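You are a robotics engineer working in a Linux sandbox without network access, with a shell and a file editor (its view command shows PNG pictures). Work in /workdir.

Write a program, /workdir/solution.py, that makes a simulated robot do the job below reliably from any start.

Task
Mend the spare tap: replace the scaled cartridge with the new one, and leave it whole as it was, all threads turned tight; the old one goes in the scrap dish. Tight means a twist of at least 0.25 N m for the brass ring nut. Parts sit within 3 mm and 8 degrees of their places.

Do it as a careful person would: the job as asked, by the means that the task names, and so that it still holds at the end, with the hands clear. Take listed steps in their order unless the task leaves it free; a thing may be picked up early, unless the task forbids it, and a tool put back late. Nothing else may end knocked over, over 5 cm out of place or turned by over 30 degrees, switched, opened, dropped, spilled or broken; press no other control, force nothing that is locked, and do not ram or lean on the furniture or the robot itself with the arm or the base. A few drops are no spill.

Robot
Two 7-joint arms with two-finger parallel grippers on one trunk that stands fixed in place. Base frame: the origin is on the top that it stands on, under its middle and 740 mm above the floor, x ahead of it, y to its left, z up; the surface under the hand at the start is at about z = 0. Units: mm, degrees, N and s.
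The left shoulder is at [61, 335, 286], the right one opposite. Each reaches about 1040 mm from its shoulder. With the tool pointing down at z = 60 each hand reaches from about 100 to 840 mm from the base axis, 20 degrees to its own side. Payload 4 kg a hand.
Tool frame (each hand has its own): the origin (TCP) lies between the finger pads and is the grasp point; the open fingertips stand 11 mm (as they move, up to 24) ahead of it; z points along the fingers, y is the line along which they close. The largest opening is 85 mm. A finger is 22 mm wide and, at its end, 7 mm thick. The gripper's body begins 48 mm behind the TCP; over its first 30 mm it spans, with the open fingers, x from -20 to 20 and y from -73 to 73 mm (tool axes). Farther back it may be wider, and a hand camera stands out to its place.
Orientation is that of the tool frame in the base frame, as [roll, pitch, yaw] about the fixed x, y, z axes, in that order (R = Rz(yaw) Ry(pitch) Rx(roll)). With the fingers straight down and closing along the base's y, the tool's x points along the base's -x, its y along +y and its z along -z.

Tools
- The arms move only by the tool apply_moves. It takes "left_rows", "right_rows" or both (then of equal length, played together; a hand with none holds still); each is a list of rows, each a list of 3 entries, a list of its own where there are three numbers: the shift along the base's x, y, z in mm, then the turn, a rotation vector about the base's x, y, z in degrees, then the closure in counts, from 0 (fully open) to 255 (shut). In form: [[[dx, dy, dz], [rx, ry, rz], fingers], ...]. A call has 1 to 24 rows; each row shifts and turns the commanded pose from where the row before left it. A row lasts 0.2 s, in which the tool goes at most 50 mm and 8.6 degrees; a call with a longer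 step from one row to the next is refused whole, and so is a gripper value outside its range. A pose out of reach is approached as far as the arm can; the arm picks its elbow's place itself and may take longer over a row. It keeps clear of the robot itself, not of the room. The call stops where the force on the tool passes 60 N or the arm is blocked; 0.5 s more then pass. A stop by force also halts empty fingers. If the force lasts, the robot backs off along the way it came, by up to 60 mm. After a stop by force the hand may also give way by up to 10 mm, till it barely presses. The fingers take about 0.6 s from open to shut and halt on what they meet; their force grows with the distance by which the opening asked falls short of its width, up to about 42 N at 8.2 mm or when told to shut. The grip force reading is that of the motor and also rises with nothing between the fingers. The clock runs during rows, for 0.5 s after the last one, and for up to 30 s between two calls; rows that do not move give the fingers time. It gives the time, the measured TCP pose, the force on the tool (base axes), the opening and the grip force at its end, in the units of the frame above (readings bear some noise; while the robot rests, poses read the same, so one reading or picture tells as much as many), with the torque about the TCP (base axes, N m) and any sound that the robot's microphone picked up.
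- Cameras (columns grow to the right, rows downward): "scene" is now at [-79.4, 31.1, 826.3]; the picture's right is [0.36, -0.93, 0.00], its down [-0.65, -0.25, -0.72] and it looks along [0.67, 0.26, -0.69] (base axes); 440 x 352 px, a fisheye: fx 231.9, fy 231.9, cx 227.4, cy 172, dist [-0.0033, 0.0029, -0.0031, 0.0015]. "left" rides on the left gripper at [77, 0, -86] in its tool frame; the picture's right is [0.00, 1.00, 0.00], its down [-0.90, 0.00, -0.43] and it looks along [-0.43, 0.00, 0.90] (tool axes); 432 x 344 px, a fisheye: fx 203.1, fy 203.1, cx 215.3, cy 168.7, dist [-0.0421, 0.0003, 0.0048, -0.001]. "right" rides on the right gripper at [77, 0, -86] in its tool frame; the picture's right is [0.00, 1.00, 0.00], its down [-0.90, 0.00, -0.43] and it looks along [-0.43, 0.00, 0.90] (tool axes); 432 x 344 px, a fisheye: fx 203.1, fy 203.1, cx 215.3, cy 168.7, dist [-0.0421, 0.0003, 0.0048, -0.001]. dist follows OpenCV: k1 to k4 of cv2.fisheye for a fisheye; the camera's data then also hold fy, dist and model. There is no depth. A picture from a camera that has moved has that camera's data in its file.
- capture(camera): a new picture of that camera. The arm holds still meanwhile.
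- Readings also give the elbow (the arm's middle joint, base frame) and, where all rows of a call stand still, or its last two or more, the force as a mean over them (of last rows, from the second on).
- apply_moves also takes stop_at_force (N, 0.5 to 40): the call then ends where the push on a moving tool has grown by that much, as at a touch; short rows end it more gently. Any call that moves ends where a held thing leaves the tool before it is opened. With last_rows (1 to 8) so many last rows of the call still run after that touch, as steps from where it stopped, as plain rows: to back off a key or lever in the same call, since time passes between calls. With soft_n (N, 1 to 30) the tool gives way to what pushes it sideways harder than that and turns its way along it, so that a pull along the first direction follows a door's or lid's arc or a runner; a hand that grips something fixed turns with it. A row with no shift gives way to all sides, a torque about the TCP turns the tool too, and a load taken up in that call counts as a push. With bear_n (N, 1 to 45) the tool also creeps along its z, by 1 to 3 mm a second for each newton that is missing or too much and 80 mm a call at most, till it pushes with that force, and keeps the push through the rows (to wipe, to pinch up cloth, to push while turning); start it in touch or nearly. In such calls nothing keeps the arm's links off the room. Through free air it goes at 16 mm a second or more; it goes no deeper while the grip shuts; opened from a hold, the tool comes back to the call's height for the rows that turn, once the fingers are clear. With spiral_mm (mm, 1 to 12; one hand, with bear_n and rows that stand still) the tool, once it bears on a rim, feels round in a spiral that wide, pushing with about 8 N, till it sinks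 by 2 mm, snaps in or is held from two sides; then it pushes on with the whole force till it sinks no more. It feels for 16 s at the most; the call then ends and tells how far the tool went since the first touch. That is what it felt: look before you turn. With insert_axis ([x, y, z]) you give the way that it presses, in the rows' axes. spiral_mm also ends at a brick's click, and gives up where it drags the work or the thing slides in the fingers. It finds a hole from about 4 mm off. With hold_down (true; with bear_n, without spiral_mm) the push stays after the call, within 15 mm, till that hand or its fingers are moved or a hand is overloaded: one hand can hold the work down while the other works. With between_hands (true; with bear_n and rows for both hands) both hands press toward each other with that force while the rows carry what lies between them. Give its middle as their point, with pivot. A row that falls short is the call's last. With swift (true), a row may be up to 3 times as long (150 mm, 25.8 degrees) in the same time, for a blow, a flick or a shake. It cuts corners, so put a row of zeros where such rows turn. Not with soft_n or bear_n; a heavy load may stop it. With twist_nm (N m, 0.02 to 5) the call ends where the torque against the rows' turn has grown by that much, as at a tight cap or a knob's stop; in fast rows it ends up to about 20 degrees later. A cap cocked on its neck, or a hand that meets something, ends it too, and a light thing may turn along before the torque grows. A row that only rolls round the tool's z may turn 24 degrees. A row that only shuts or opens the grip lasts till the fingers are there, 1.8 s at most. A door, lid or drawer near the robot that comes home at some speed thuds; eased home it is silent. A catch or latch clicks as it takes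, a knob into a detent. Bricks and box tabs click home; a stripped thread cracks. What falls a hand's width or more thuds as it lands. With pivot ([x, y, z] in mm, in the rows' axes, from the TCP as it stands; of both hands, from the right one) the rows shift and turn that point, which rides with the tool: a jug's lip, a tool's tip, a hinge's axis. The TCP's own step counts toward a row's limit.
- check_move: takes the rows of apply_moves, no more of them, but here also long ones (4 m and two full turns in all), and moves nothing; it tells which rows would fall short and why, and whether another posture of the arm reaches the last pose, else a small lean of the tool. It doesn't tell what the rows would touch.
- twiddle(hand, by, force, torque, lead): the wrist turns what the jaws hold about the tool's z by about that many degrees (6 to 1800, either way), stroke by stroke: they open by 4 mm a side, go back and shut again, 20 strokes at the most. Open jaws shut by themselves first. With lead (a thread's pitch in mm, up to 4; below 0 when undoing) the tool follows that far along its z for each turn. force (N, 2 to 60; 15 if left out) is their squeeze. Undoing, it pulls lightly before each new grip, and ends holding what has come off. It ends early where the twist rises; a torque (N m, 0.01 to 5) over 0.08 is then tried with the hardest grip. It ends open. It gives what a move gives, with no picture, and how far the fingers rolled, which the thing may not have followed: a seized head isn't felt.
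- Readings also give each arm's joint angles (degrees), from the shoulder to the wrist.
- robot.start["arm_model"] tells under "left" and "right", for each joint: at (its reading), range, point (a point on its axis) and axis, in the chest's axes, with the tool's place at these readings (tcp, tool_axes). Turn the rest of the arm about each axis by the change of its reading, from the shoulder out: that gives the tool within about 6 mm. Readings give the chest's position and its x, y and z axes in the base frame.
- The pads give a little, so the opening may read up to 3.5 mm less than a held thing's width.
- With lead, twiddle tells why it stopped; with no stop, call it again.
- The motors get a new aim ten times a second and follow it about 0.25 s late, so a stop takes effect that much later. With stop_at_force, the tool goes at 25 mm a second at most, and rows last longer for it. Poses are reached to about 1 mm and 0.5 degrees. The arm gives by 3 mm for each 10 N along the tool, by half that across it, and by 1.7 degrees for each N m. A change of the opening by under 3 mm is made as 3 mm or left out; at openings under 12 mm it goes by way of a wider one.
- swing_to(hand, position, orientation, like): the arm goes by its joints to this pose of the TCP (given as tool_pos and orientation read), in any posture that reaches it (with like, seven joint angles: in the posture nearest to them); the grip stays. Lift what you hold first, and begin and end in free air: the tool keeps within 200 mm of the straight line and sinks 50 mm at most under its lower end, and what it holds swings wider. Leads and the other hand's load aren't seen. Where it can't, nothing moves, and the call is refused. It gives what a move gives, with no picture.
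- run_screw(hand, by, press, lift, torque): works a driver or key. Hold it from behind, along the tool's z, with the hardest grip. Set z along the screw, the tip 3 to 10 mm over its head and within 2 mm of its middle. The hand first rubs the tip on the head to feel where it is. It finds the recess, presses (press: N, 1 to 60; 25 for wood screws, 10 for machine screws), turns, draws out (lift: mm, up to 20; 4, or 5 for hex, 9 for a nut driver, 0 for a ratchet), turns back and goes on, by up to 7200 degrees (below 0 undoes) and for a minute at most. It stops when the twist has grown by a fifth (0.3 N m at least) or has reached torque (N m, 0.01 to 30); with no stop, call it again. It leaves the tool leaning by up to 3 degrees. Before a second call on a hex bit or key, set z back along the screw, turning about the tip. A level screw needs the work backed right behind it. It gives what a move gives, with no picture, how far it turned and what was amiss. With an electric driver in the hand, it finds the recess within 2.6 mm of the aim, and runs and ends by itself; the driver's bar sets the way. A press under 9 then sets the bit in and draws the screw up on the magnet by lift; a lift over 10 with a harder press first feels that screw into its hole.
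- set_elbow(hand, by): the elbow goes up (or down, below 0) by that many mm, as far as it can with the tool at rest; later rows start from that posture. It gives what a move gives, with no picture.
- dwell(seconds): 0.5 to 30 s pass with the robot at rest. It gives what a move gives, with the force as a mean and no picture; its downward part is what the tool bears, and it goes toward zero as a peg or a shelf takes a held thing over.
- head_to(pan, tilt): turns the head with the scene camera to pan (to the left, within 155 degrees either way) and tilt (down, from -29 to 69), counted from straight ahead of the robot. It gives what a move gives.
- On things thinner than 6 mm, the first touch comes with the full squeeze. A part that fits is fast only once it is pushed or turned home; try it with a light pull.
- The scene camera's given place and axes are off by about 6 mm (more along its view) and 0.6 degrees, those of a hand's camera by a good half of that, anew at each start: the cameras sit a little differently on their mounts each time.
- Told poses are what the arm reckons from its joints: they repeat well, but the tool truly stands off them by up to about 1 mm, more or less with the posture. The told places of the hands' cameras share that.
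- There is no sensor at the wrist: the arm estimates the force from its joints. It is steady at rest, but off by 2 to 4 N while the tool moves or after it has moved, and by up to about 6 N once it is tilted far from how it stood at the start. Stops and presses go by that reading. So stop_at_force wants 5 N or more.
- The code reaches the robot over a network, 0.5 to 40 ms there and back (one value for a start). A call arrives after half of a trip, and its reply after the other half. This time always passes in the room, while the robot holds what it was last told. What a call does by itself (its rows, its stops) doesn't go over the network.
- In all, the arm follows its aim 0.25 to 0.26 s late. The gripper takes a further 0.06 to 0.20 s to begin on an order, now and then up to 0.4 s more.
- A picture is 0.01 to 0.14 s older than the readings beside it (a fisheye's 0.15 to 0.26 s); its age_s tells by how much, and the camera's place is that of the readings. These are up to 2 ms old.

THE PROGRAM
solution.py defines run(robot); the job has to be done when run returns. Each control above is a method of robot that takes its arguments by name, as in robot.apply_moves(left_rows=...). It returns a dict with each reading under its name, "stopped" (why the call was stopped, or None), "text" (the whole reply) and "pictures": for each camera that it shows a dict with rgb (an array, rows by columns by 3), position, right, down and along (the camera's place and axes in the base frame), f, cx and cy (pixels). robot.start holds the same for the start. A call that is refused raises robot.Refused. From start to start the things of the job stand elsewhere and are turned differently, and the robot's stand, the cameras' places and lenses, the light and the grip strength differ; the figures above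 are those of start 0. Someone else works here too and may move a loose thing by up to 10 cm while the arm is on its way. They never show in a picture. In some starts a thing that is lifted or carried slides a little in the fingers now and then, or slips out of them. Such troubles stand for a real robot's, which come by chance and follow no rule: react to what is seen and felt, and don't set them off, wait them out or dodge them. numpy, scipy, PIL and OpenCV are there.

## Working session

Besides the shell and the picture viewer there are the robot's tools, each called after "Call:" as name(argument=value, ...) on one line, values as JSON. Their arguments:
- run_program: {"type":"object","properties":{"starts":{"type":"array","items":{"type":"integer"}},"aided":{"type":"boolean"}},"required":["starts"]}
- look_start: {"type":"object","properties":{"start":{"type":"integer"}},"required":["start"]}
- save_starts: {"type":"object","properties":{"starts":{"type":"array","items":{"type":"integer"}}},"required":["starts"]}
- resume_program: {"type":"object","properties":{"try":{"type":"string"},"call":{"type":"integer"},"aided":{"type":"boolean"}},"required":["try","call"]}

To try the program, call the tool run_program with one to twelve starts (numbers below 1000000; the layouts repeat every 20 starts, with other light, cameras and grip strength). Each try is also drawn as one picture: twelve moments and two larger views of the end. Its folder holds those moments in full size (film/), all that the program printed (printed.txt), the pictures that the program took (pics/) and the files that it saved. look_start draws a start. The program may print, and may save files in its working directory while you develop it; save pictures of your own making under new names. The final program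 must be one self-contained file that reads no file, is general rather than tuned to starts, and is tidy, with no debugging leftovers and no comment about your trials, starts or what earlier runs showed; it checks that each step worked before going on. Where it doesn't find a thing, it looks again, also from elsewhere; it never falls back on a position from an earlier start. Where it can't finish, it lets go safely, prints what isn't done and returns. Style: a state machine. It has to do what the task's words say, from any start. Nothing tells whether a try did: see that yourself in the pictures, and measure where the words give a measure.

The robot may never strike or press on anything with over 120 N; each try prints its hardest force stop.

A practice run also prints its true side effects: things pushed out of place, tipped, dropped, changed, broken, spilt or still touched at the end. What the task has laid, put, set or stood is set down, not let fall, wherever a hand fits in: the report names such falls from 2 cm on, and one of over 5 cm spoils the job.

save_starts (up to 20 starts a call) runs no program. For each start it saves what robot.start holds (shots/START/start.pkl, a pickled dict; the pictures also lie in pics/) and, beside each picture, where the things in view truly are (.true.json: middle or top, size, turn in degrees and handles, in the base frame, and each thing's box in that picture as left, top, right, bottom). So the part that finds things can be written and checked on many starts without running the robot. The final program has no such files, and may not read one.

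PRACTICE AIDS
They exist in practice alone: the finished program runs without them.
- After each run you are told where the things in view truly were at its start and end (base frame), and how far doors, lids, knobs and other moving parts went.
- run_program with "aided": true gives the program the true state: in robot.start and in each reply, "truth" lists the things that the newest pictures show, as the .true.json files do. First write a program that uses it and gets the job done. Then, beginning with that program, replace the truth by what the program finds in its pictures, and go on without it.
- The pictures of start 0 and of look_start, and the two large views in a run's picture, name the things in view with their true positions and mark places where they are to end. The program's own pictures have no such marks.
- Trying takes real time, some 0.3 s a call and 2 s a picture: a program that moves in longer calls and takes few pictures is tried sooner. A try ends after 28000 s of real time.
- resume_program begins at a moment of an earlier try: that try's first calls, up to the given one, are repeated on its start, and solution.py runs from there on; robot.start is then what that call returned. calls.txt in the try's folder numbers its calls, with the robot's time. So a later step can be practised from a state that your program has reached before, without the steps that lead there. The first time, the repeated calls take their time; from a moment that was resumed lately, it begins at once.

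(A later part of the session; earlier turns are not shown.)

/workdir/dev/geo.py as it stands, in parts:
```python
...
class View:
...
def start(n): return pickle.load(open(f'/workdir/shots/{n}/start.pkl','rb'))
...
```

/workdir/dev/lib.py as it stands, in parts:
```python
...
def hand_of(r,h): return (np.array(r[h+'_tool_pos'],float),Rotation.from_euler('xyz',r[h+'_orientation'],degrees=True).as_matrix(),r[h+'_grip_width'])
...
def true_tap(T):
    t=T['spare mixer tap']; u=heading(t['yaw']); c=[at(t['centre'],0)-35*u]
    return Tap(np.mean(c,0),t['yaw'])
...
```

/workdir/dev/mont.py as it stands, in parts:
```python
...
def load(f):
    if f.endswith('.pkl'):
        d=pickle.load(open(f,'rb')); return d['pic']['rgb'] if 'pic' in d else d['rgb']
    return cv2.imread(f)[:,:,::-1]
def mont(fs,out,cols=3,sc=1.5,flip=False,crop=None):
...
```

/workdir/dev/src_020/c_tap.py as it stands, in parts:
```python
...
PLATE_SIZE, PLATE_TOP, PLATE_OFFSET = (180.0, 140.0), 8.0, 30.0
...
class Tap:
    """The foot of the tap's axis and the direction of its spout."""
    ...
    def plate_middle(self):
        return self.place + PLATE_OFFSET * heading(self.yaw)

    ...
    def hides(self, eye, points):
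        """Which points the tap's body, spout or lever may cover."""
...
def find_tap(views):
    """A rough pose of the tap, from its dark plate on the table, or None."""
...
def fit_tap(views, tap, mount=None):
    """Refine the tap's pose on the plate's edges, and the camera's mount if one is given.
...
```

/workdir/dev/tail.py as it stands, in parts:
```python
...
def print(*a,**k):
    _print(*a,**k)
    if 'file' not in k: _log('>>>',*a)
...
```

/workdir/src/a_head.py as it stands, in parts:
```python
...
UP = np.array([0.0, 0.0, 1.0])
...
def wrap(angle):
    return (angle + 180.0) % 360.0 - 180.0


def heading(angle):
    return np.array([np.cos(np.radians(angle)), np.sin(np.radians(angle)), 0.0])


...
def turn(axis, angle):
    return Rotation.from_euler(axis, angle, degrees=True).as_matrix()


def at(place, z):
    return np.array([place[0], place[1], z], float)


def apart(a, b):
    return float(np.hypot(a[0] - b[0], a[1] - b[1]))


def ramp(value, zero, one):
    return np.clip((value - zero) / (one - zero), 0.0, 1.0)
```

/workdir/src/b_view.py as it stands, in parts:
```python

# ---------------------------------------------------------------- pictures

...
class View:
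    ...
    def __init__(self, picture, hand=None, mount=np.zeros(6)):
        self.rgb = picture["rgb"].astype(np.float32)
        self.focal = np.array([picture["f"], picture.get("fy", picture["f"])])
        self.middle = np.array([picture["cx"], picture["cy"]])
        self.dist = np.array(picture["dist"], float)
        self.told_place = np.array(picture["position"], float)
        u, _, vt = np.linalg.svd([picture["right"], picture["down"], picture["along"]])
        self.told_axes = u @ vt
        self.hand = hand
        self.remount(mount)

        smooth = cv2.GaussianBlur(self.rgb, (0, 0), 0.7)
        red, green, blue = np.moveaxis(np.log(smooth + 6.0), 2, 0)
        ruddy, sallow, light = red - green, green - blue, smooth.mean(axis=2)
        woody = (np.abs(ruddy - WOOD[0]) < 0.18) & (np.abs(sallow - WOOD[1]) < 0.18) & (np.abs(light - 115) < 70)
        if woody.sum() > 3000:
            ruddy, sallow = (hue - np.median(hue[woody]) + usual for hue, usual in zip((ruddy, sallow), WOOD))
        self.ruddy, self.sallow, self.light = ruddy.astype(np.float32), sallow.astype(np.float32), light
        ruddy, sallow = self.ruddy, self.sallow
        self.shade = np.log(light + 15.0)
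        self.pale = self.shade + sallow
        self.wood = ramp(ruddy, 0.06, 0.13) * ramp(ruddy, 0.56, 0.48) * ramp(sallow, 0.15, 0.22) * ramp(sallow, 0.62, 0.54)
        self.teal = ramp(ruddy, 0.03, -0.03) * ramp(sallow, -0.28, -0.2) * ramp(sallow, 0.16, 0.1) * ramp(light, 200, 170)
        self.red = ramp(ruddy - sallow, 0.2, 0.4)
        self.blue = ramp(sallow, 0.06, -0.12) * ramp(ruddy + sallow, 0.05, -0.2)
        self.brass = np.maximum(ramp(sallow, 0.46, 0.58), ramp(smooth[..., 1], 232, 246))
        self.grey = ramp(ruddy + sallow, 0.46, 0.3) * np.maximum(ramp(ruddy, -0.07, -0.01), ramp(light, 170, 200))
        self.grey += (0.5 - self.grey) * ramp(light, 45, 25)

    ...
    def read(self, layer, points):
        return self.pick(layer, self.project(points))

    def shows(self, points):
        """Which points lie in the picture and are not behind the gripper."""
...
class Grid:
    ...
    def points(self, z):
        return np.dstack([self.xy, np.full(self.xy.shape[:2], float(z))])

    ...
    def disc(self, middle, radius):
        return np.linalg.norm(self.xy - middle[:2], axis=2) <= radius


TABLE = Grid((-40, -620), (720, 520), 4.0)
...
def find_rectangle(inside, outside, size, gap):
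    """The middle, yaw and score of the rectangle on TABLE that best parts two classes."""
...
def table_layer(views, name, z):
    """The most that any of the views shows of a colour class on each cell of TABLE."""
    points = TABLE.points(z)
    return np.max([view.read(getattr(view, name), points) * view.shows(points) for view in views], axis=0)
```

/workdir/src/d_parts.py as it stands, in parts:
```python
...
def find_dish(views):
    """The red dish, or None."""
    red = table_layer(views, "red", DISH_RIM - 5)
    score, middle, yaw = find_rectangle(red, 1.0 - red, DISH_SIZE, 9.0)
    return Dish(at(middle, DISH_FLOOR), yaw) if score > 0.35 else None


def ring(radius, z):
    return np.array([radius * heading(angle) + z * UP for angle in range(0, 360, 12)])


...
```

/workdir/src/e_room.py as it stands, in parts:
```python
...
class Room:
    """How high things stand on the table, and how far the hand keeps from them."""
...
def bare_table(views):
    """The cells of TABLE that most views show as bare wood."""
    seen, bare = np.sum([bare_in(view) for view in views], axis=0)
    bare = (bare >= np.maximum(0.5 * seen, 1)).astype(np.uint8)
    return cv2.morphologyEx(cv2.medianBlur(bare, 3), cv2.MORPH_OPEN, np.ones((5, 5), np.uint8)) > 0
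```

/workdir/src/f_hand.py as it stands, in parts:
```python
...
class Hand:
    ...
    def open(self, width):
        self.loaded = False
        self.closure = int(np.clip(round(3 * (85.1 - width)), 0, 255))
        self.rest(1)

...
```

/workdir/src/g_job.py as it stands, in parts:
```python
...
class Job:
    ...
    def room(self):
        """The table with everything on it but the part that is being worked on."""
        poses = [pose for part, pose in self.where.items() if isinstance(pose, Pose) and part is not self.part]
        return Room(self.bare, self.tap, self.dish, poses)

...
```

View /workdir/start0/pics/000_scene.png

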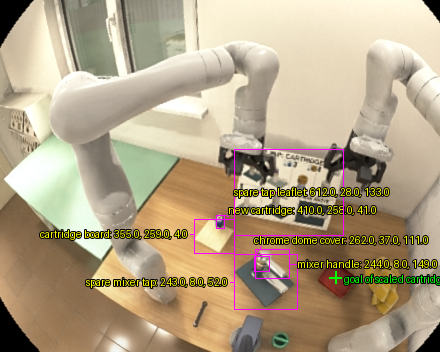

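```bash
cd /workdir && ls runs shots | head -80; cat dev/t11.py dev/t12.py dev/lib.py dev/data.py dev/f.sh dev/v.py dev/crops.py; nproc
```

```text
runs:
002_start0
003_start0
004_start0
005_start0
006_start0
007_start0
008_start0
009_start0
010_start0
011_start0
012_start0
013_start0
014_start0
015_start0
016_start1
016_start5
016_start8
017_start1
018_start1
019_start1
020_start0
020_start13
020_start16
020_start18
020_start2
020_start27
020_start3
020_start34
020_start4
020_start5
020_start6
020_start8
021_start1
021_start3
021_start8
022_start1
022_start3
022_start8

shots:
0
1
10
11
12
13
14
15
16
17
18
19
2
3
4
5
6
7
8
9
from data import *
import lib
def context(v,d,key):
    hidden=np.zeros(TABLE.xy.shape[:2],bool); P=TABLE.points(20)
    if d['tap']: hidden|=Tap(*d['tap']).hides(v.place,P)
    return hidden
def find_part(*a):
    Q=find_poses(*a); 
    if Q: Q[0].next=next((q.score for q in Q if q.roll!=Q[0].roll or apart(q.ground,Q[0].ground)>15),0)
    return Q[0] if Q else None
def cases():
    for r in sorted(glob.glob('runs/020_start*'))+['runs/017_start1']+sorted(glob.glob('runs/022_start*')):
        for f in sorted(glob.glob(r+'/v*fetch*.pkl')+glob.glob(r+'/v*shot*.pkl')):
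            d=pickle.load(open(f,'rb'))
            if d['load']: continue
            key=f.split('_')[-1][:-4]; name,part=NAMES[key]; t={x['name']:x for x in d['truth'] or []}.get(name)
            if 'where' in d:
                w=d['where'][part.name]
                if isinstance(w,str): continue
                p=Pose(part,np.array(w[0]),w[1],w[2])
                if t:
                    if part is HANDLE: p.yaw=t['yaw']
                    p.ground[:2]+=(t['centre']-p.points(np.array([34.5*(part is HANDLE),0,part.height/2])))[:2]
            elif t: p=Pose(part,true_ground(t,part),t['yaw'],0)
            else: continue
            yield f,d,p,bool(t)
if __name__=='__main__':
    res=[]
    for f,d,p,sure in cases():
        if sys.argv[1:] and not any(k in f for k in sys.argv[1:]): continue
        v=load(f,mount=d['mount']); t0=time.time()
        q=find_part(v,p.part,context(v,d,0),TABLE.disc(p.ground,130),np.full(TABLE.xy.shape[:2],p.ground[2]))
        e=q and (q.ground-p.ground)[:2]@np.array([v.hand[1][:2,0],v.hand[1][:2,1]]).T
        res.append((f,p,q,e,v.hand[0][2],time.time()-t0,sure))
    pickle.dump([(f,p.part.name,p.ground,p.yaw,p.roll,q and (q.ground,q.yaw,q.roll,q.score)) for f,p,q,*_ in res],open('dev/res.pkl','wb'))
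    for part in (HANDLE,DOME,NUT,OLD,NEW):
      for roll in (0,90,180,270):
        for lo,hi in ((250,500),(150,250),(55,150),(0,55)):
            R=[r for r in res if r[1].part is part and r[1].roll==roll and lo<=r[4]<hi]
            if not R: continue
            ok=[r for r in R if r[2] and r[2].roll==roll and np.linalg.norm(r[3])<10]
            E=np.array([r[3] for r in ok]).reshape(-1,2); Y=np.array([wrap(r[2].yaw-r[1].yaw) for r in ok]) if part is HANDLE or roll==90 else np.zeros(1)
            print(part.name[:6],roll,'z',lo,f'{len(ok)}/{len(R)}',*((E.mean(0).round(1),np.abs(E).max(0).round(1),'yaw',np.abs(Y).max().round(),'sc',round(min(r[2].score for r in ok),2),round(np.median([r[2].score for r in ok]),2),'lead',round(min(r[2].score-r[2].next for r in ok),2)) if ok else ()),[(short(r[0]).split('_')[0],r[2] and (int(r[2].roll),int(np.linalg.norm(r[3])),round(r[2].score,2))) for r in R if not any(r is o for o in ok)][:4])
from t11 import *
want=sys.argv[1:]; ims=[]
for f,d,p,sure in cases():
    if not any(short(f).startswith(k) for k in want): continue
    v=load(f,mount=d['mount']); hid=context(v,d,0)
    q=find_part(v,p.part,hid,TABLE.disc(p.ground,130),np.full(TABLE.xy.shape[:2],p.ground[2]))
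    pa=Patch(v,p.part,p.ground,hid); pr=pa.refine(p,(2,1))
    rgb=v.read(v.rgb,pa.grid.points(20)).clip(0,255).astype(np.uint8)
    im=np.dstack([pa.outside*200,pa.outside*200,pa.inside*200]); im=im.astype(np.uint8)
    for z,c in ((pr,(0,255,0)),(q,(255,0,0))):
        if z:
            m=pa.cover(z)[0]; im[(m-cv2.erode(m,np.ones((3,3))))>0]=c
    cv2.putText(rgb,short(f),(2,12),0,0.4,(0,255,0),1); cv2.putText(im,f'{pr.score:.2f} {q and round(q.score,2)} {q and q.roll}',(2,12),0,0.4,(255,255,0),1)
    ims+=[rgb,im]
mont(ims,'pics/a.png',8,1)
import sys,pickle,glob,time,os
sys.path.insert(0,'/workdir/dev')
from mont import mont
for f in sorted(glob.glob('/workdir/src/[a-e]_*.py')): exec(compile(open(f).read(),f,'exec'))
from geo import start,struth
def hand_of(r,h): return (np.array(r[h+'_tool_pos'],float),Rotation.from_euler('xyz',r[h+'_orientation'],degrees=True).as_matrix(),r[h+'_grip_width'])
def guess_hand(c,w):
    y=np.array(c['right']); a=np.array(c['along']); dn=np.array(c['down']); z=0.9023*a-0.431*dn; R=np.array([np.cross(y,z),y,z]).T
    return (np.array(c['position'])-R@[77,0,-86],R,w)
def load(f,h='right',mount=np.zeros(6),w=85):
    d=pickle.load(open(f,'rb')); v=View(d['pic'],d.get('hand') or (guess_hand(d['pic'],w) if h else None),mount); v.T={x['name']:x for x in (d.get('truth') or [])}; v.f=f; v.d=d; return v
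def true_tap(T):
    t=T['spare mixer tap']; u=heading(t['yaw']); c=[at(t['centre'],0)-35*u]
    return Tap(np.mean(c,0),t['yaw'])
def draw(v,pts=(),s=2,col=(0,255,0),px=()):
    im=cv2.resize(np.clip(v.rgb,0,255).astype(np.uint8),None,fx=s,fy=s,interpolation=cv2.INTER_CUBIC)
    cols=[(0,255,0),(255,0,255),(0,255,255),(255,255,0)]
    for P,c in zip([v.project(np.asarray(p)).reshape(-1,2) for p in pts]+list(px),cols):
        for u in P: cv2.circle(im,tuple(np.rint(((u+0.5)*s-0.5)*16).astype(int)),12,c,-1,cv2.LINE_AA,4)
    return im
np.set_printoptions(precision=2,suppress=True,linewidth=200)
from lib import *
NAMES={'handle':('mixer handle',HANDLE),'dome':('chrome dome cover',DOME),'ring':('brass ring nut',NUT),'scaled':('scaled cartridge',OLD),'new':('new cartridge',NEW)}
def true_ground(t,part):
    c=np.array(t['centre'],float)-(34.5*heading(t['yaw']) if part is HANDLE else 0); return at(c,max(0,c[2]-part.height/2))
def crop(v,c,size=70,out=150,txt='',im=None):
    u=v.project(c); r=size*v.focal[0]/np.linalg.norm(c-v.place)
    M=np.array([[2*r/out,0,u[0]-r],[0,2*r/out,u[1]-r]])
    im=cv2.warpAffine(v.rgb if im is None else im,M,(out,out),flags=cv2.INTER_CUBIC|cv2.WARP_INVERSE_MAP).clip(0,255).astype(np.uint8)
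    if im.ndim==2: im=np.dstack([im]*3)
    cv2.putText(im,txt,(2,12),0,0.4,(0,255,0),1); return im
def short(f): return f.split('start')[1].replace('_fetch','').replace('_shot','_')[:-4]
sed "s/{'stop_at_force': \([0-9.]*\)}/sf\1/; s/, /,/g; s/ j7 [-0-9.]*//; s/stopped in row.*the torque grew.*/TWIST/; s/d\[0.0,0.0,0.0\] //; s/ a-\?0 / /" | cut -c1-${1:-170}
import sys; sys.path.insert(0,'/workdir/dev')
from mont import *
import argparse
a=argparse.ArgumentParser(); a.add_argument('f',nargs='+'); a.add_argument('-o',default='pics/a.png'); a.add_argument('-c',type=int,default=3); a.add_argument('-s',type=float,default=1.3); a.add_argument('-n',action='store_true'); a.add_argument('-r',type=int,nargs=4)
x=a.parse_args(); mont(x.f,x.o,x.c,x.s,not x.n,x.r)
from lib import *
def crop(f,size=70,out=210):
    d=pickle.load(open(f,'rb')); v=load(f,mount=d['mount']); w=d['where'][d['part']]
    if isinstance(w,str): return None
    c=w[0]+15*UP; u=v.project(c); r=size*v.focal[0]/np.linalg.norm(c-v.place)
    M=np.array([[2*r/out,0,u[0]-r],[0,2*r/out,u[1]-r]])
    im=cv2.warpAffine(v.rgb,M,(out,out),flags=cv2.INTER_CUBIC|cv2.WARP_INVERSE_MAP).clip(0,255).astype(np.uint8)
    cv2.putText(im,f.split('start')[1].replace('_shot',' ')[:-4],(2,12),0,0.4,(0,255,0),1); return im
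if __name__=='__main__':
    ims=[i for i in map(crop,sys.argv[2:]) if i is not None]
    mont(ims,'/workdir/pics/a.png',int(sys.argv[1]),1)
2
```

```bash
cd /workdir && ls runs/020_start6 | head -40; cat dev/geo.py dev/mont.py | head -60; cat > dev/t13.py <<'E'
from data import *
ims=[]
for r in sorted(glob.glob(sys.argv[1])):
    s=int(r.split('start')[1])
    fs=sorted(glob.glob(r+'/v*survey*.pkl')); fc=sorted(glob.glob(r+'/v*calib*.pkl'))[-5:]
    S=[load(f) for f in fs]; C=[load(f) for f in fc]
    st=start(s%20) if s<20 else None
    V=[]
    if st is not None: V=[View(st['pictures']['scene'])]+[View(st['pictures'][h],hand_of(st,h)) for h in('left','right')]
    T={}
    for v in S+C: T.update(v.T)
    tt=true_tap(T)
    r1=find_tap(S[:1]); r2=find_tap(C); tap,m=fit_tap(C,r2 or r1,np.zeros(6)); dish=find_dish(S[:1])
    dk=[k for k in T if 'dish' in k and 'goal' not in k][0]
    print(s,'rough',r1 and (round(apart(r1.place,tt.place)),round(wrap(r1.yaw-tt.yaw))),r2 and (round(apart(r2.place,tt.place)),round(wrap(r2.yaw-tt.yaw))),'fit',tap and ((tap.place-tt.place)[:2],round(wrap(tap.yaw-tt.yaw),1)),'dish',dish and round(apart(dish.place,T[dk]['centre'])),[round(wrap(t.yaw-tt.yaw)) if t else None for t in (find_tap([v]) for v in C)])
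    bare=bare_table(V+S+C); room=Room(bare,tt,dish,[])
    rgb=S[0].read(S[0].rgb,TABLE.points(0)).clip(0,255).astype(np.uint8)
    h=np.clip(room.height,0,300)/300; im=np.dstack([h*255,h*255*(room.height<800),(room.height>0)*160]).astype(np.uint8)
    n=T.get('new cartridge')
    if n: im[TABLE.disc(np.array(n['centre']),14)]=(0,255,0)
    ims+=[np.ascontiguousarray(x[::-1,::-1]) for x in (rgb,im)]; cv2.putText(ims[-1],str(s),(2,14),0,0.5,(0,255,0),1)
mont(ims,'pics/a.png',6,1)
E
rm -f pics/a.png; python3 dev/t13.py 'runs/020_start*'
```

```text
calls.txt
film
film.png
log.txt
pics
printed.txt
solution.py
v003_survey_.pkl
v005_calibrate_.pkl
v007_calibrate_.pkl
v009_calibrate_.pkl
v011_calibrate_.pkl
v013_calibrate_.pkl
v016_take_off_handle.pkl
v018_take_off_handle.pkl
v020_take_off_handle.pkl
v027_take_off_handle.pkl
v029_take_off_handle.pkl
v031_take_off_handle.pkl
v038_take_off_handle.pkl
v040_take_off_handle.pkl
v042_take_off_handle.pkl
v049_take_off_handle.pkl
v051_take_off_handle.pkl
v053_take_off_handle.pkl
v060_take_off_handle.pkl
v062_take_off_handle.pkl
v064_take_off_handle.pkl
v071_take_off_handle.pkl
v073_take_off_handle.pkl
v075_take_off_handle.pkl
v082_take_off_handle.pkl
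v084_take_off_handle.pkl
v086_take_off_handle.pkl
import numpy as np, cv2, pickle, json, glob
class View:
    def __init__(s,p,shift=np.zeros(3),turn=np.zeros(3)):
        s.rgb=p['rgb']; R=np.array([p['right'],p['down'],p['along']],float)
        U,_,V=np.linalg.svd(R); R=U@V
        s.pos=np.array(p['position'],float)+shift@R
        s.R=cv2.Rodrigues(np.radians(np.array(turn,float)))[0]@R
        s.f=np.array([p['f'],p.get('fy',p['f'])]); s.c=np.array([p['cx'],p['cy']]); s.k=np.array(p['dist'],float)
    def project(s,P):
        q=(np.asarray(P,float)-s.pos)@s.R.T
        r=np.hypot(q[...,0],q[...,1])+1e-9; t=np.arctan2(r,q[...,2]); t2=t*t
        d=t*(1+t2*(s.k[0]+t2*(s.k[1]+t2*(s.k[2]+t2*s.k[3]))))
        return q[...,:2]*(d/r)[...,None]*s.f+s.c
def top(v,x0=-100,x1=750,y0=-650,y1=550,res=2.5,z=0):
    X,Y=np.meshgrid(np.arange(x1,x0,-res),np.arange(y1,y0,-res),indexing='ij')
    uv=v.project(np.stack([X,Y,0*X+z],-1)).astype(np.float32)
    return cv2.remap(v.rgb,uv[...,0],uv[...,1],cv2.INTER_LINEAR)
def start(n): return pickle.load(open(f'/workdir/shots/{n}/start.pkl','rb'))
def struth(n):
    out={}
    for f in glob.glob(f'/workdir/shots/{n}/pics/*.true.json'):
        t=json.load(open(f)); t=t['things'] if isinstance(t,dict) else t
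        for x in t:
            if 'centre' not in x: x['centre']=[v for k,v in x.items() if isinstance(v,list) and len(v)==3][0]
            out[x['name']]=x
    return out
import sys,glob,pickle,numpy as np,cv2
def load(f):
    if f.endswith('.pkl'):
        d=pickle.load(open(f,'rb')); return d['pic']['rgb'] if 'pic' in d else d['rgb']
    return cv2.imread(f)[:,:,::-1]
def mont(fs,out,cols=3,sc=1.5,flip=False,crop=None):
    ims=[]
    for f in fs:
        im=load(f) if isinstance(f,str) else f
        if crop: im=im[crop[1]:crop[3],crop[0]:crop[2]]
        if flip: im=im[::-1,::-1]
        im=cv2.resize(np.ascontiguousarray(im),None,fx=sc,fy=sc,interpolation=cv2.INTER_CUBIC)
        if isinstance(f,str): cv2.putText(im,f.split('/')[-1][:28],(3,14),0,0.5,(255,255,0),1)
        ims.append(im)
    h=max(i.shape[0] for i in ims); w=max(i.shape[1] for i in ims)
    rows=(len(ims)+cols-1)//cols
    M=np.zeros((h*rows,w*cols,3),np.uint8)
    for i,im in enumerate(ims): M[(i//cols)*h:(i//cols)*h+im.shape[0],(i%cols)*w:(i%cols)*w+im.shape[1]]=im
    cv2.imwrite(out,M[:,:,::-1])
0 rough (1, -2) (3, -2) fit (array([ 1.43, -0.27]), np.float64(-0.7)) dish 10 [-2, -2, -2, -2, -2]
13 rough (2, -3) (1, 1) fit (array([-1.44, -0.82]), np.float64(-0.2)) dish 6 [1, -3, 1, 1, 1]Traceback (most recent call last):
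  File "/workdir/dev/t13.py", line 15, in <module>
    print(s,'rough',r1 and (round(apart(r1.place,tt.place)),round(wrap(r1.yaw-tt.yaw))),r2 and (round(apart(r2.place,tt.place)),round(wrap(r2.yaw-tt.yaw))),'fit',tap and ((tap.place-tt.place)[:2],round(wrap(tap.yaw-tt.yaw),1)),'dish',dish and round(apart(dish.place,T[dk]['centre'])),[round(wrap(t.yaw-tt.yaw)) if t else None for t in (find_tap([v]) for v in C)])
                                                                                                                                                                                                                                                                          ~~~~~^^^^^^^^^^
KeyError: 'centre'
```

View /workdir/pics/a.png

```text
The path /workdir/pics/a.png does not exist. Please provide a valid path.
```

```bash
cd /workdir && python3 - <<'E'
import re
s=open('dev/t13.py').read()
s=s.replace("for v in S+C: T.update(v.T)","for v in S+C: T.update(v.T)\n    for t in T.values(): t.setdefault('centre',next(v for v in t.values() if isinstance(v,list) and len(v)==3))")
open('dev/t13.py','w').write(s)
E
rm -f pics/a.png; python3 dev/t13.py 'runs/020_start*'
```

```text
0 rough (1, -2) (3, -2) fit (array([ 1.43, -0.27]), np.float64(-0.7)) dish 10 [-2, -2, -2, -2, -2]
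13 rough (2, -3) (1, 1) fit (array([-1.44, -0.82]), np.float64(-0.2)) dish 6 [1, -3, 1, 1, 1]
16 rough (5, 0) (4, 0) fit (array([ 0.51, -1.56]), np.float64(-0.6)) dish 4 [0, -180, 0, 0, 0]
18 rough (145, -178) (1, -2) fit (array([ 0.66, -1.05]), np.float64(-0.4)) dish 8 [-2, None, 178, -2, 2]
2 rough (4, 0) (4, 0) fit (array([ 0.84, -1.31]), np.float64(-0.6)) dish 6 [0, -4, 0, 0, 0]
27 rough (2, 0) (4, 0) fit (array([-0.66, -0.17]), np.float64(0.3)) dish 4 [0, None, 0, 0, 0]
3 rough (11, -2) (4, 2) fit (array([ 0.47, -0.39]), np.float64(0.4)) dish 5 [-2, 2, -2, 2, 2]
34 rough (4, 0) (3, 0) fit (array([-0.24, -0.99]), np.float64(-0.3)) dish 2 [0, 0, 0, 0, 0]
4 rough (5, -1) (3, -1) fit (array([ 0.74, -0.66]), np.float64(-0.2)) dish 6 [-1, 171, -1, -1, -1]
5 rough (5, 1) (3, 1) fit (array([-1.27, -0.33]), np.float64(-0.3)) dish 9 [None, -3, 1, None, 1]
6 rough (5, -1) (7, 3) fit (array([-0.44,  1.43]), np.float64(0.1)) dish 4 [-1, 91, -1, -1, -1]
8 rough (2, 1) (2, 1) fit (array([0.45, 0.63]), np.float64(0.1)) dish 8 [1, 1, 1, 1, 1]
```

View /workdir/pics/a.png

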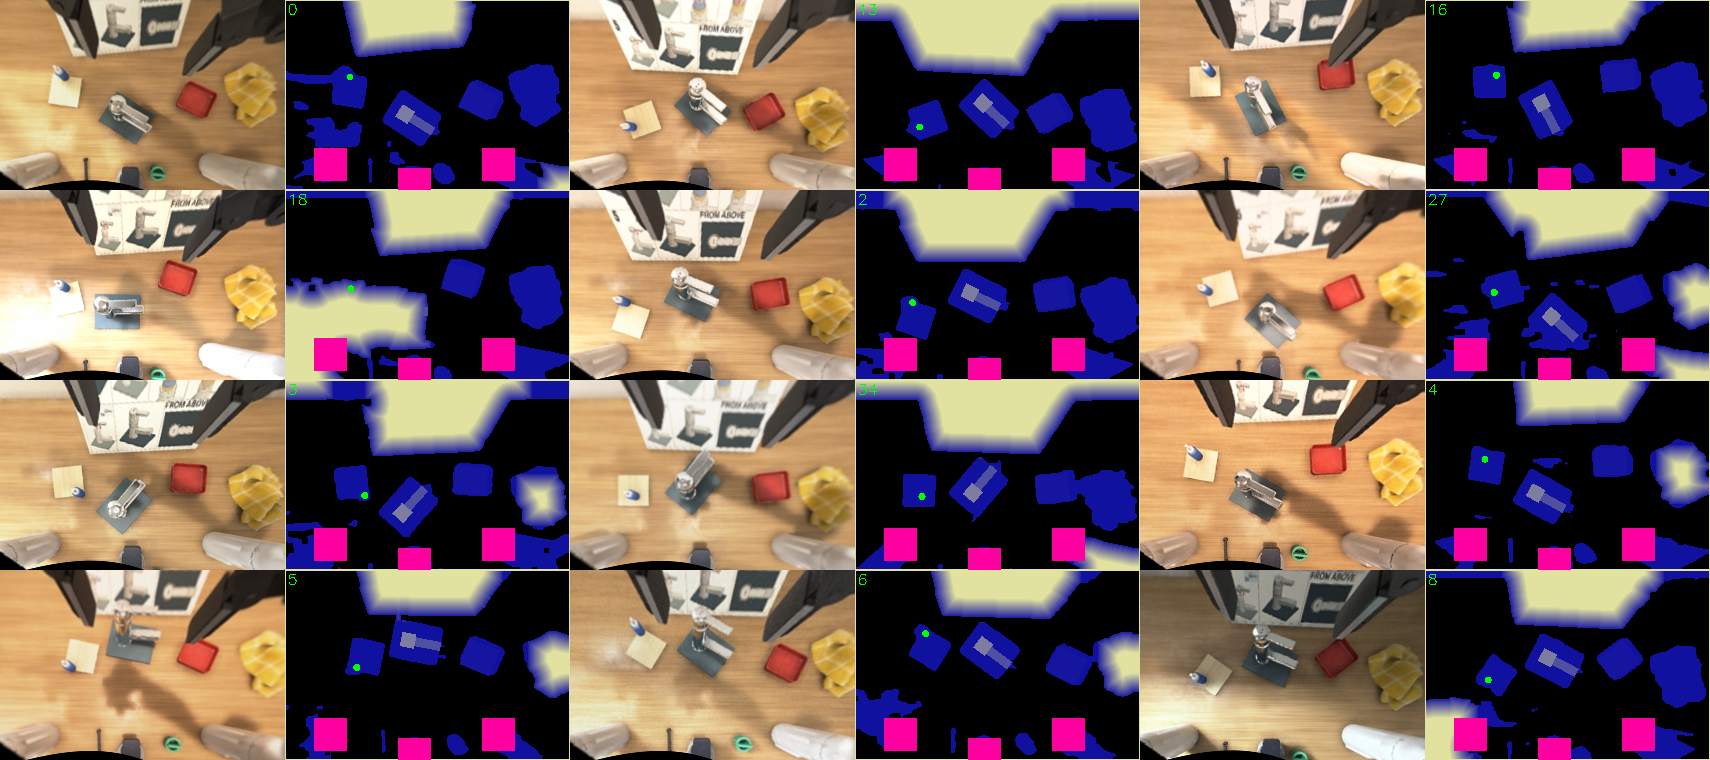

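```bash
cd /workdir && grep -h "TAP moved" runs/020_start6/log.txt | head -5; head -30 runs/020_start6/log.txt | bash dev/f.sh 150; for s in 0 13 16 18 2 27 3 34 4 5 6 8; do echo -n "$s: "; grep "TAP moved" runs/020_start$s/log.txt | awk '$3>2.5{printf "%s ", $3}'; echo; done; python3 dev/v.py runs/020_start18/v003* runs/020_start18/v007* runs/020_start18/v009* runs/020_start6/v007* runs/020_start6/v016* runs/020_start16/v007* runs/020_start4/v007* runs/020_start5/v005* -c 4 -s 1
```

```text
   TAP moved 0.57 [378.1, -41.5] [-35.9, -46.4]
   TAP moved 0.53 [377.7, -41.7] [-36.3, -46.7]
   TAP moved 1.16 [378.7, -41.2] [-35.4, -46.1]
   TAP moved 0.55 [378.4, -41.6] [-35.7, -46.5]
   TAP moved 0.28 [378.3, -41.8] [-35.8, -46.8]
2 7 survey: d[-70.9,195.8,-36.0] a-10 g0  p [249.8,-0.4,350.3] F [-2.1,-0.7,-2.1] Tz 0.05 w 85.2  
4 10 calibrate: d[164.7,0.0,-20.3] a-37 g0  p [414.5,-0.2,329.7] F [0.6,1.7,0.2] Tz 0.04 w 85.2  
6 11 calibrate: d[-0.0,-0.2,-114.7] a10 g0  p [414.4,-1.1,214.4] F [0.9,-0.6,-0.3] Tz 0.11 w 85.2  
8 15 calibrate: d[0.1,0.7,0.6] a-90 g0  p [414.5,0.2,215.1] F [-0.9,-0.3,0.4] Tz 0.0 w 85.2  
10 18 calibrate: d[-0.0,-0.6,-0.1] a-90 g0  p [414.6,0.3,214.9] F [-0.2,-0.8,-0.7] Tz 0.08 w 85.2  
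12 21 calibrate: d[-0.1,-0.7,115.1] a50 g0  p [414.2,-0.3,329.6] F [-1.2,0.0,-0.7] Tz 0.06 w 85.2  
14 23 take_off:handle g39  p [414.2,-0.2,329.5] F [-1.0,0.2,-0.6] Tz 0.05 w 72.1  
15 28 take_off:handle d[-36.6,-41.4,-114.5] a-140 g39  p [378.1,-42.1,215.9] F [-0.9,-0.9,0.3] Tz 0.18 w 72.1  
   TAP moved 0.57 [378.1,-41.5] [-35.9,-46.4]
17 29 take_off:handle d[0.0,0.6,-16.9] g39  p [378.9,-41.9,199.0] F [-0.9,-0.5,0.5] Tz 0.28 w 72.1  
   TAP moved 0.53 [377.7,-41.7] [-36.3,-46.7]
19 31 take_off:handle d[0.0,0.0,-43.0] g39 sf7.0 p [378.4,-41.7,155.6] F [0.9,-0.3,-0.1] Tz 0.16 w 72.1  
   TAP moved 1.16 [378.7,-41.2] [-35.4,-46.1]
21 32 take_off:handle d[0.3,0.5,0.4] g39  p [378.9,-41.1,155.7] F [1.1,0.0,0.1] Tz 0.17 w 72.1  
22 34 take_off:handle g255  p [379.2,-41.3,155.7] F [2.1,-0.6,0.1] Tz 0.18 w 21.6  
23 35 recover:handle g45  p [378.9,-41.0,155.6] F [1.1,0.0,0.1] Tz 0.16 w 70.0  
24 36 recover:handle d[0.0,0.0,59.4] g45  p [378.8,-41.2,215.5] F [-1.9,-1.2,-3.4] Tz 0.05 w 70.0  
25 37 take_off:handle g39  p [378.9,-41.0,215.6] F [-1.5,-1.2,-3.3] Tz 0.0 w 73.3  
26 38 take_off:handle d[-0.2,-0.2,-0.6] g39  p [378.7,-41.0,214.8] F [-1.2,-1.7,-2.9] Tz 0.05 w 73.3  
   TAP moved 0.55 [378.4,-41.6] [-35.7,-46.5]
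28 40 take_off:handle d[-0.3,-0.6,-15.8] g39  p [377.9,-41.6,198.6] F [0.3,0.0,-0.5] Tz 0.29 w 73.3  
   TAP moved 0.28 [378.3,-41.8] [-35.8,-46.8]
30 42 take_off:handle d[0.0,0.0,-42.6] g39 sf7.0 p [378.0,-41.8,156.4] F [0.8,-1.0,-0.9] Tz 0.08 w 73.3  
   TAP moved 0.35 [377.9,-41.8] [-36.1,-46.8]
32 43 take_off:handle d[-0.1,-0.0,-0.4] g39  p [378.0,-41.9,156.5] F [0.8,-1.1,-1.2] Tz 0.08 w 73.3  
33 45 take_off:handle g255  p [378.3,-42.1,156.5] F [1.7,-1.5,-0.9] Tz 0.07 w 21.6  
34 46 recover:handle g45  p [378.0,-41.9,156.4] F [0.7,-0.4,-1.0] Tz 0.07 w 70.4  
35 47 recover:handle d[0.0,0.0,58.6] g45  p [378.1,-42.0,215.4] F [0.9,1.7,0.0] Tz 0.16 w 70.4  
36 48 take_off:handle g39  p [378.1,-42.2,214.4] F [0.6,1.1,-0.2] Tz 0.24 w 73.3  
37 49 take_off:handle d[-0.2,0.4,0.6] g39  p [378.1,-41.9,215.3] F [1.0,0.9,-0.2] Tz 0.3 w 73.6  
0: 
13: 
16: 
18: 
2: 
27: 
3: 
34: 
4: 
5: 
6: 
8: 
```

View /workdir/pics/a.png

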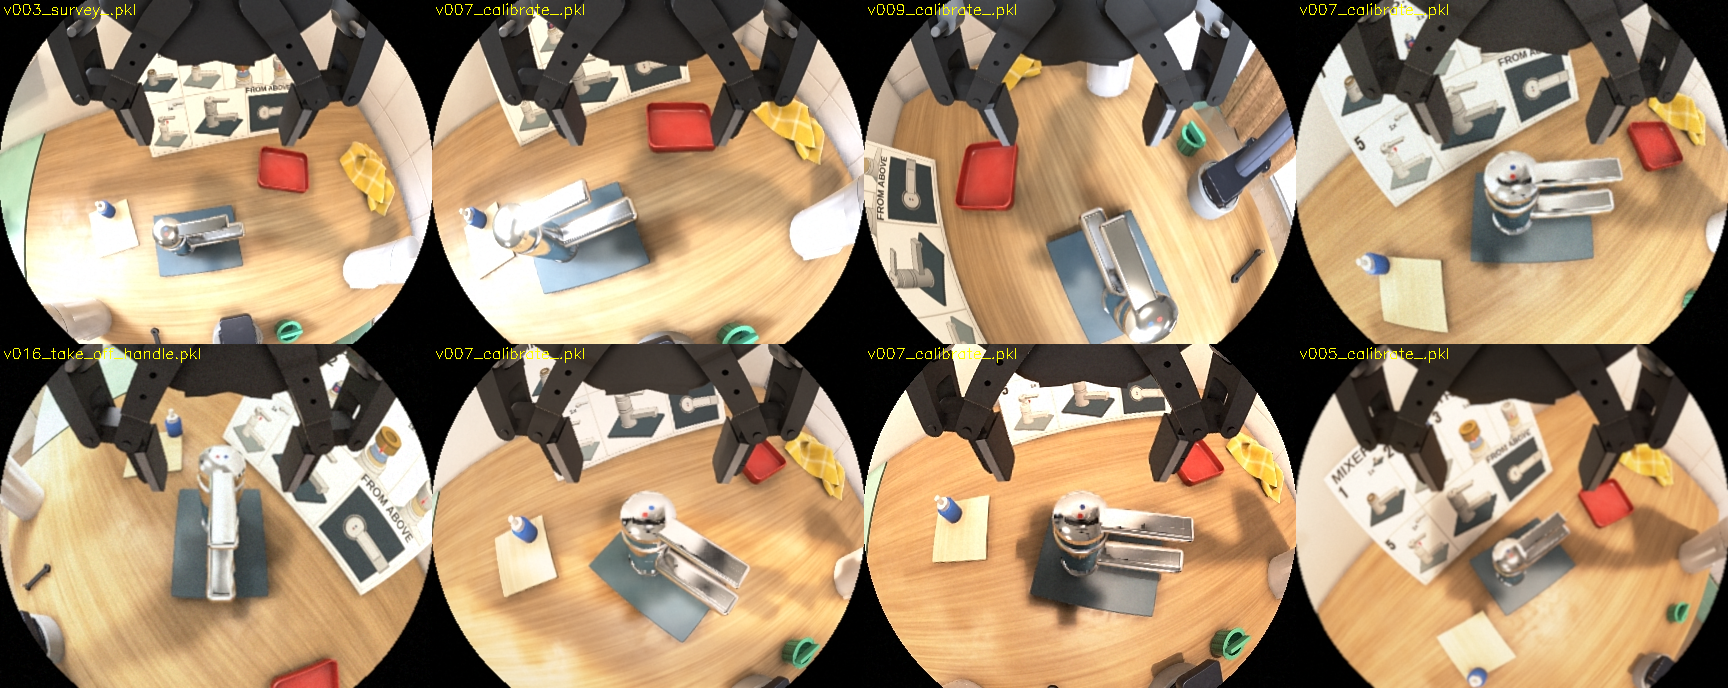

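```bash
cd /workdir && cat > dev/t14.py <<'E'
from data import *
def runs():
    for r in sorted(glob.glob('runs/020_start*'))+sorted(glob.glob('runs/022_start*')):
        fs=sorted(glob.glob(r+'/v*.pkl')); T={}
        for f in fs[:6]: T.update(load(f).T)
        yield r,fs,true_tap(T)
if __name__=='__main__':
  for r,fs,tt in runs():
    out=[]
    for f in fs[:6]:
        v=load(f)
        a,b=np.meshgrid(np.linspace(-80,80,33),np.linspace(-60,60,25)); top=at(tt.plate_middle(),8)+a[...,None]*heading(tt.yaw)+b[...,None]*heading(tt.yaw+90)
        m=v.shows(top)&~tt.hides(v.place,top)
        if m.sum()>30: out.append([np.median(v.read(l,top)[m]) for l in (v.ruddy,v.sallow,v.light,v.teal)])
    out=np.array(out); print(r[5:],out.min(0),out.max(0))
E
python3 dev/t14.py
```

```text
020_start0 [-0.11 -0.03 53.63  1.  ] [-0.08 -0.01 96.2   1.  ]
020_start13 [-0.08 -0.01 80.68  1.  ] [ -0.05   0.02 128.02   1.  ]
020_start16 [-0.11  0.   82.1   1.  ] [ -0.08   0.04 131.68   1.  ]
020_start18 [ -0.12  -0.07 138.74   0.93] [ -0.08  -0.03 170.84   1.  ]
020_start2 [-0.1  -0.01 53.96  1.  ] [ -0.04   0.01 129.1    1.  ]
020_start27 [-0.11 -0.03 65.77  0.53] [ -0.01   0.   160.86   1.  ]
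020_start3 [-0.12 -0.01 68.03  1.  ] [ -0.04   0.01 116.65   1.  ]
020_start34 [-0.12 -0.02 59.23  1.  ] [-0.07 -0.01 78.68  1.  ]
020_start4 [-0.07 -0.02 57.57  0.8 ] [ -0.02  -0.   149.01   1.  ]
020_start5 [-0.11 -0.02 61.92  0.33] [  0.01  -0.   119.87   1.  ]
020_start6 [-0.09 -0.01 53.75  1.  ] [ -0.04   0.01 125.39   1.  ]
020_start8 [-0.09 -0.01 44.19  1.  ] [-0.07  0.02 77.85  1.  ]
022_start1 [-0.11 -0.02 53.84  1.  ] [-0.05  0.01 94.96  1.  ]
022_start3 [-0.11 -0.02 71.86  1.  ] [ -0.04   0.01 123.94   1.  ]
022_start8 [-0.08  0.   43.79  1.  ] [-0.07  0.02 72.44  1.  ]
```

```bash
cd /workdir && python3 - <<'E'
s=open('src/b_view.py').read()
s=s.replace("self.teal = ramp(ruddy, 0.03, -0.03) * ramp(sallow, -0.28, -0.2) * ramp(sallow, 0.16, 0.1) * ramp(light, 200, 170)",
"self.teal = ramp(ruddy, 0.05, -0.01) * ramp(sallow, -0.24, -0.16) * ramp(sallow, 0.14, 0.08) * ramp(light, 230, 200)")
open('src/b_view.py','w').write(s)
E
cat > dev/t15.py <<'E'
from t14 import *
def way2(views,middle,yaw):
    def share(tap):
        out=[]
        for view in views:
            pts=TABLE.points(PLATE_TOP)[TABLE.disc(middle,260)]
            out.append(view.read(np.maximum(view.teal,view.wood),pts)[view.shows(pts)&tap.hides(view.place,pts)])
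        return np.concatenate(out).mean()
    return [share(Tap(middle-PLATE_OFFSET*heading(w),w)) for w in (yaw,yaw-180)]
def way1(views,middle,yaw):
    along, across = np.meshgrid(np.linspace(-85, 85, 35), np.linspace(-60, 60, 25))
    top = at(middle, PLATE_TOP) + along[..., None] * heading(yaw) + across[..., None] * heading(yaw + 90)
    def bare_share(tap):
        bare = [view.read(view.teal, top)[view.shows(top) & ~tap.hides(view.place, top)] for view in views]
        return np.concatenate(bare).mean()
    return [1-bare_share(Tap(middle-PLATE_OFFSET*heading(w),w)) for w in (yaw,yaw-180)]
def way3(views,middle,yaw):
    def share(tap):
        out=[]
        for view in views:
            pts=TABLE.points(0)[TABLE.disc(middle,230)]
            pts=pts[view.shows(pts)]
            plate=(np.abs((pts-middle)@turn('z',yaw))[:,:2]<np.array(PLATE_SIZE)/2).all(axis=1)
            plain=np.where(plate,view.read(view.teal,pts),view.read(view.wood,pts))
            out.append(plain[tap.hides(view.place,pts)])
        return np.concatenate(out).mean()
    return [share(Tap(middle-PLATE_OFFSET*heading(w),w)) for w in (yaw,yaw-180)]
for r,fs,tt in runs():
    fs=fs[:6]+[f for f in fs[6:] if any(k in f for k in('take_off','offer','press'))][::4][:8]
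    L=[];M=[]
    for f in fs:
        v=load(f)
        teal=table_layer([v],'teal',PLATE_TOP); sc,mid,yaw=find_rectangle(teal,table_layer([v],'wood',0),PLATE_SIZE,8.0)
        ok=apart(mid,tt.plate_middle())<15 and abs(wrap(2*(yaw-tt.yaw)))<20
        L.append(f"{sc:.2f}{'' if ok else '!'}")
        M.append([np.diff(w([v],tt.plate_middle(),tt.yaw))[0] for w in (way1,way2,way3)])
    print(r[5:],' '.join(L),np.min(M,0),np.median(M,0))
E
time python3 dev/t15.py
```

```text
020_start0 0.54 0.50 0.32! 0.62 0.36! 0.64 0.67 0.43 0.30! 0.45 0.60 0.43 [0.01 0.02 0.01] [0.04 0.04 0.05]
020_start13 0.39 0.52 0.32! 0.60 0.41 0.63 0.69 0.46 0.32 0.44 0.60 0.44 0.39 0.37 [-0.    0.01  0.01] [0.03 0.05 0.05]
020_start16 0.59 0.55 0.32! 0.47 0.44 0.71 0.72 0.49 0.36! 0.48 0.63 0.45 0.39 0.38 [-0.01  0.01  0.01] [0.02 0.04 0.05]
020_start18 0.37 0.45 0.29! 0.38! 0.45 0.54 0.70 0.46 0.35 0.46 0.61 [ 0.   -0.07 -0.08] [ 0.06 -0.    0.01]
020_start2 0.39 0.49 0.32! 0.68 0.36 0.63 0.68 0.47 0.35! 0.43 0.59 0.46 0.40 0.37 [-0.    0.    0.02] [0.03 0.06 0.07]
020_start27 0.51 0.44 0.26! 0.57 0.39 0.70 0.72 0.46 0.33 0.49 0.63 0.43 0.39 [-0.01 -0.    0.02] [0.02 0.04 0.05]
020_start3 0.64 0.66 0.47 0.40 0.41 0.48 0.66 0.48 0.36! 0.44 0.59 0.44 0.38! 0.34 [-0.04 -0.02  0.  ] [0.01 0.05 0.06]
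020_start34 0.45 0.61 0.45 0.38 0.45 0.53 0.60 0.43 0.31! 0.40 0.54 0.41 0.35 0.31 [ 0.   -0.03  0.01] [0.03 0.05 0.05]
020_start4 0.49 0.47 0.29! 0.60 0.34 0.65 0.63 0.45 0.35! 0.43 [0.   0.01 0.01] [0.06 0.05 0.06]
020_start5 0.45 0.32 0.29 0.57 0.28! 0.56 0.68 0.44 0.32 0.46 0.62 0.44 0.40 0.38 [-0.01 -0.02 -0.02] [0.03 0.04 0.05]
020_start6 0.56 0.55 0.33! 0.68 0.35 0.64 0.57 0.58 0.54 0.57 0.57 0.55 [-0.02 -0.   -0.01] [0.14 0.03 0.04]
020_start8 0.45 0.54 0.36 0.67 0.33 0.63 0.67 0.48 0.36! 0.44 0.59 0.46 0.39 0.37 [-0.01 -0.02 -0.  ] [0.04 0.05 0.07]
022_start1 0.66 0.62 0.45 0.43 0.40 0.61 0.71 0.70 0.48 [-0.   -0.01 -0.01] [0.02 0.04 0.05]
022_start3 0.63 0.66 0.45 0.39 0.41 0.49 0.67 0.64 [-0.02 -0.04 -0.04] [0.02 0.07 0.07]
022_start8 0.45 0.53 0.35 0.67 0.33 0.61 0.67 0.62 0.44 [-0.01 -0.02 -0.02] [0.04 0.05 0.07]
real	0m50.324s
user	0m50.176s
sys	0m0.170s
```

```bash
cd /workdir && cat > dev/t15.py <<'E'
from t14 import *
def busy(v,s):
    g=np.hypot(*np.gradient(cv2.GaussianBlur(v.shade,(0,0),0.5))); return cv2.GaussianBlur(np.minimum(g,0.08),(0,0),s).astype(np.float32)
def pts(tap,kind):
    a,c=heading(tap.yaw),heading(tap.yaw+90)
    if kind==0: return np.array([tap.place+u*a+w*c+92*UP for u in range(90,135,5) for w in (-15,0,15)])
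    if kind==1: return np.vstack([tap.place+ring(22,z) for z in (92,104)])
    if kind==2: return np.vstack([tap.place+ring(26,z) for z in (10,30,50,70,92)])
for r,fs,tt in runs():
    fs=fs[:6]+[f for f in fs[6:] if any(k in f for k in('take_off','offer','press'))][::4][:8]
    M=[]
    fl=Tap(tt.place+60*heading(tt.yaw),tt.yaw+180)
    for f in fs:
        v=load(f); b=busy(v,2)
        def m(t,k):
            p=pts(t,k); s=v.shows(p); return v.read(b,p)[s].mean()/0.08 if s.sum()>3 else np.nan
        M.append([m(tt,k)-m(fl,k) for k in range(3)])
    M=np.array(M)
    print(r[5:],np.nanmin(M,0),np.nanmedian(M,0),'calib',np.nanmean(M[1:6],0),M[:,0])
E
time python3 dev/t15.py
```

```text
020_start0 [-0.18 -0.11 -0.02] [0.11 0.18 0.19] calib [0.15 0.24 0.21] [ 0.32  0.17  0.28 -0.01  0.19  0.1   0.11  0.22 -0.01   nan -0.18  0.11]
020_start13 [-0.06 -0.09 -0.08] [0.02 0.23 0.19] calib [0.05 0.24 0.21] [ 0.1   0.04  0.02 -0.02  0.16  0.05 -0.06  0.26 -0.01   nan -0.06  0.13 -0.03 -0.03]
020_start16 [-0.   -0.17 -0.16] [0.08 0.2  0.16] calib [0.15 0.17 0.19] [ 0.07  0.06  0.07  0.19  0.36  0.08  0.1   0.3   0.16   nan -0.    0.    0.05  0.09]
020_start18 [-0.04 -0.12 -0.19] [0.14 0.07 0.12] calib [0.06 0.05 0.13] [ 0.28  0.13  0.06  0.03 -0.04  0.12  0.15  0.31  0.16   nan  0.19]
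020_start2 [-0.11 -0.04 -0.06] [0.14 0.25 0.21] calib [0.16 0.25 0.21] [ 0.25  0.18  0.14  0.1   0.2   0.19 -0.03  0.26  0.14   nan -0.03  0.07 -0.11 -0.09]
020_start27 [-0.06 -0.1  -0.05] [0.05 0.22 0.22] calib [0.09 0.18 0.22] [-0.05  0.02 -0.    0.08  0.14  0.19  0.05  0.32 -0.06   nan  0.04  0.13  0.03]
020_start3 [-0.11 -0.04 -0.09] [0.11 0.14 0.11] calib [0.09 0.09 0.18] [ 0.58  0.15  0.13  0.11 -0.11  0.16  0.02  0.35  0.08   nan  0.03  0.18  0.05  0.01]
020_start34 [-0.04  0.05 -0.08] [0.1  0.22 0.13] calib [0.1  0.15 0.18] [ 0.12 -0.04  0.    0.19 -0.02  0.37  0.04  0.19  0.16   nan  0.1  -0.04 -0.04  0.13]
020_start4 [ 0.03 -0.05 -0.01] [0.17 0.16 0.15] calib [0.15 0.17 0.21] [0.31 0.31 0.17 0.03 0.03 0.2  0.1  0.36 0.07  nan]
020_start5 [-0.23 -0.12 -0.07] [0.11 0.2  0.12] calib [0.14 0.17 0.12] [-0.02  0.26  0.32 -0.23  0.1   0.24 -0.2   0.11  0.27   nan  0.14 -0.14  0.08  0.18]
020_start6 [-0.2  -0.11 -0.09] [0.09 0.09 0.04] calib [0.14 0.22 0.19] [ 0.2   0.34  0.4  -0.2   0.01  0.15  0.04  0.03  0.18  0.02  0.03  0.24]
020_start8 [-0.21 -0.12 -0.12] [0.14 0.23 0.18] calib [0.14 0.22 0.22] [ 0.24  0.27  0.28 -0.21  0.14  0.21 -0.14  0.24  0.18   nan -0.05  0.07 -0.08  0.06]
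022_start1 [-0.21  0.03  0.07] [-0.01  0.27  0.19] calib [0.11 0.22 0.2 ] [-0.14 -0.17  0.03  0.21  0.23  0.27 -0.05 -0.21   nan]
022_start3 [-0.11 -0.06 -0.06] [0.14 0.13 0.1 ] calib [0.1  0.1  0.17] [ 0.61  0.17  0.14  0.14 -0.11  0.16  0.06  0.06]
022_start8 [-0.22  0.15 -0.04] [0.18 0.23 0.18] calib [0.14 0.23 0.22] [ 0.26  0.3   0.28 -0.22  0.13  0.22 -0.17  0.01   nan]
real	0m3.432s
user	0m3.509s
sys	0m0.099s
```

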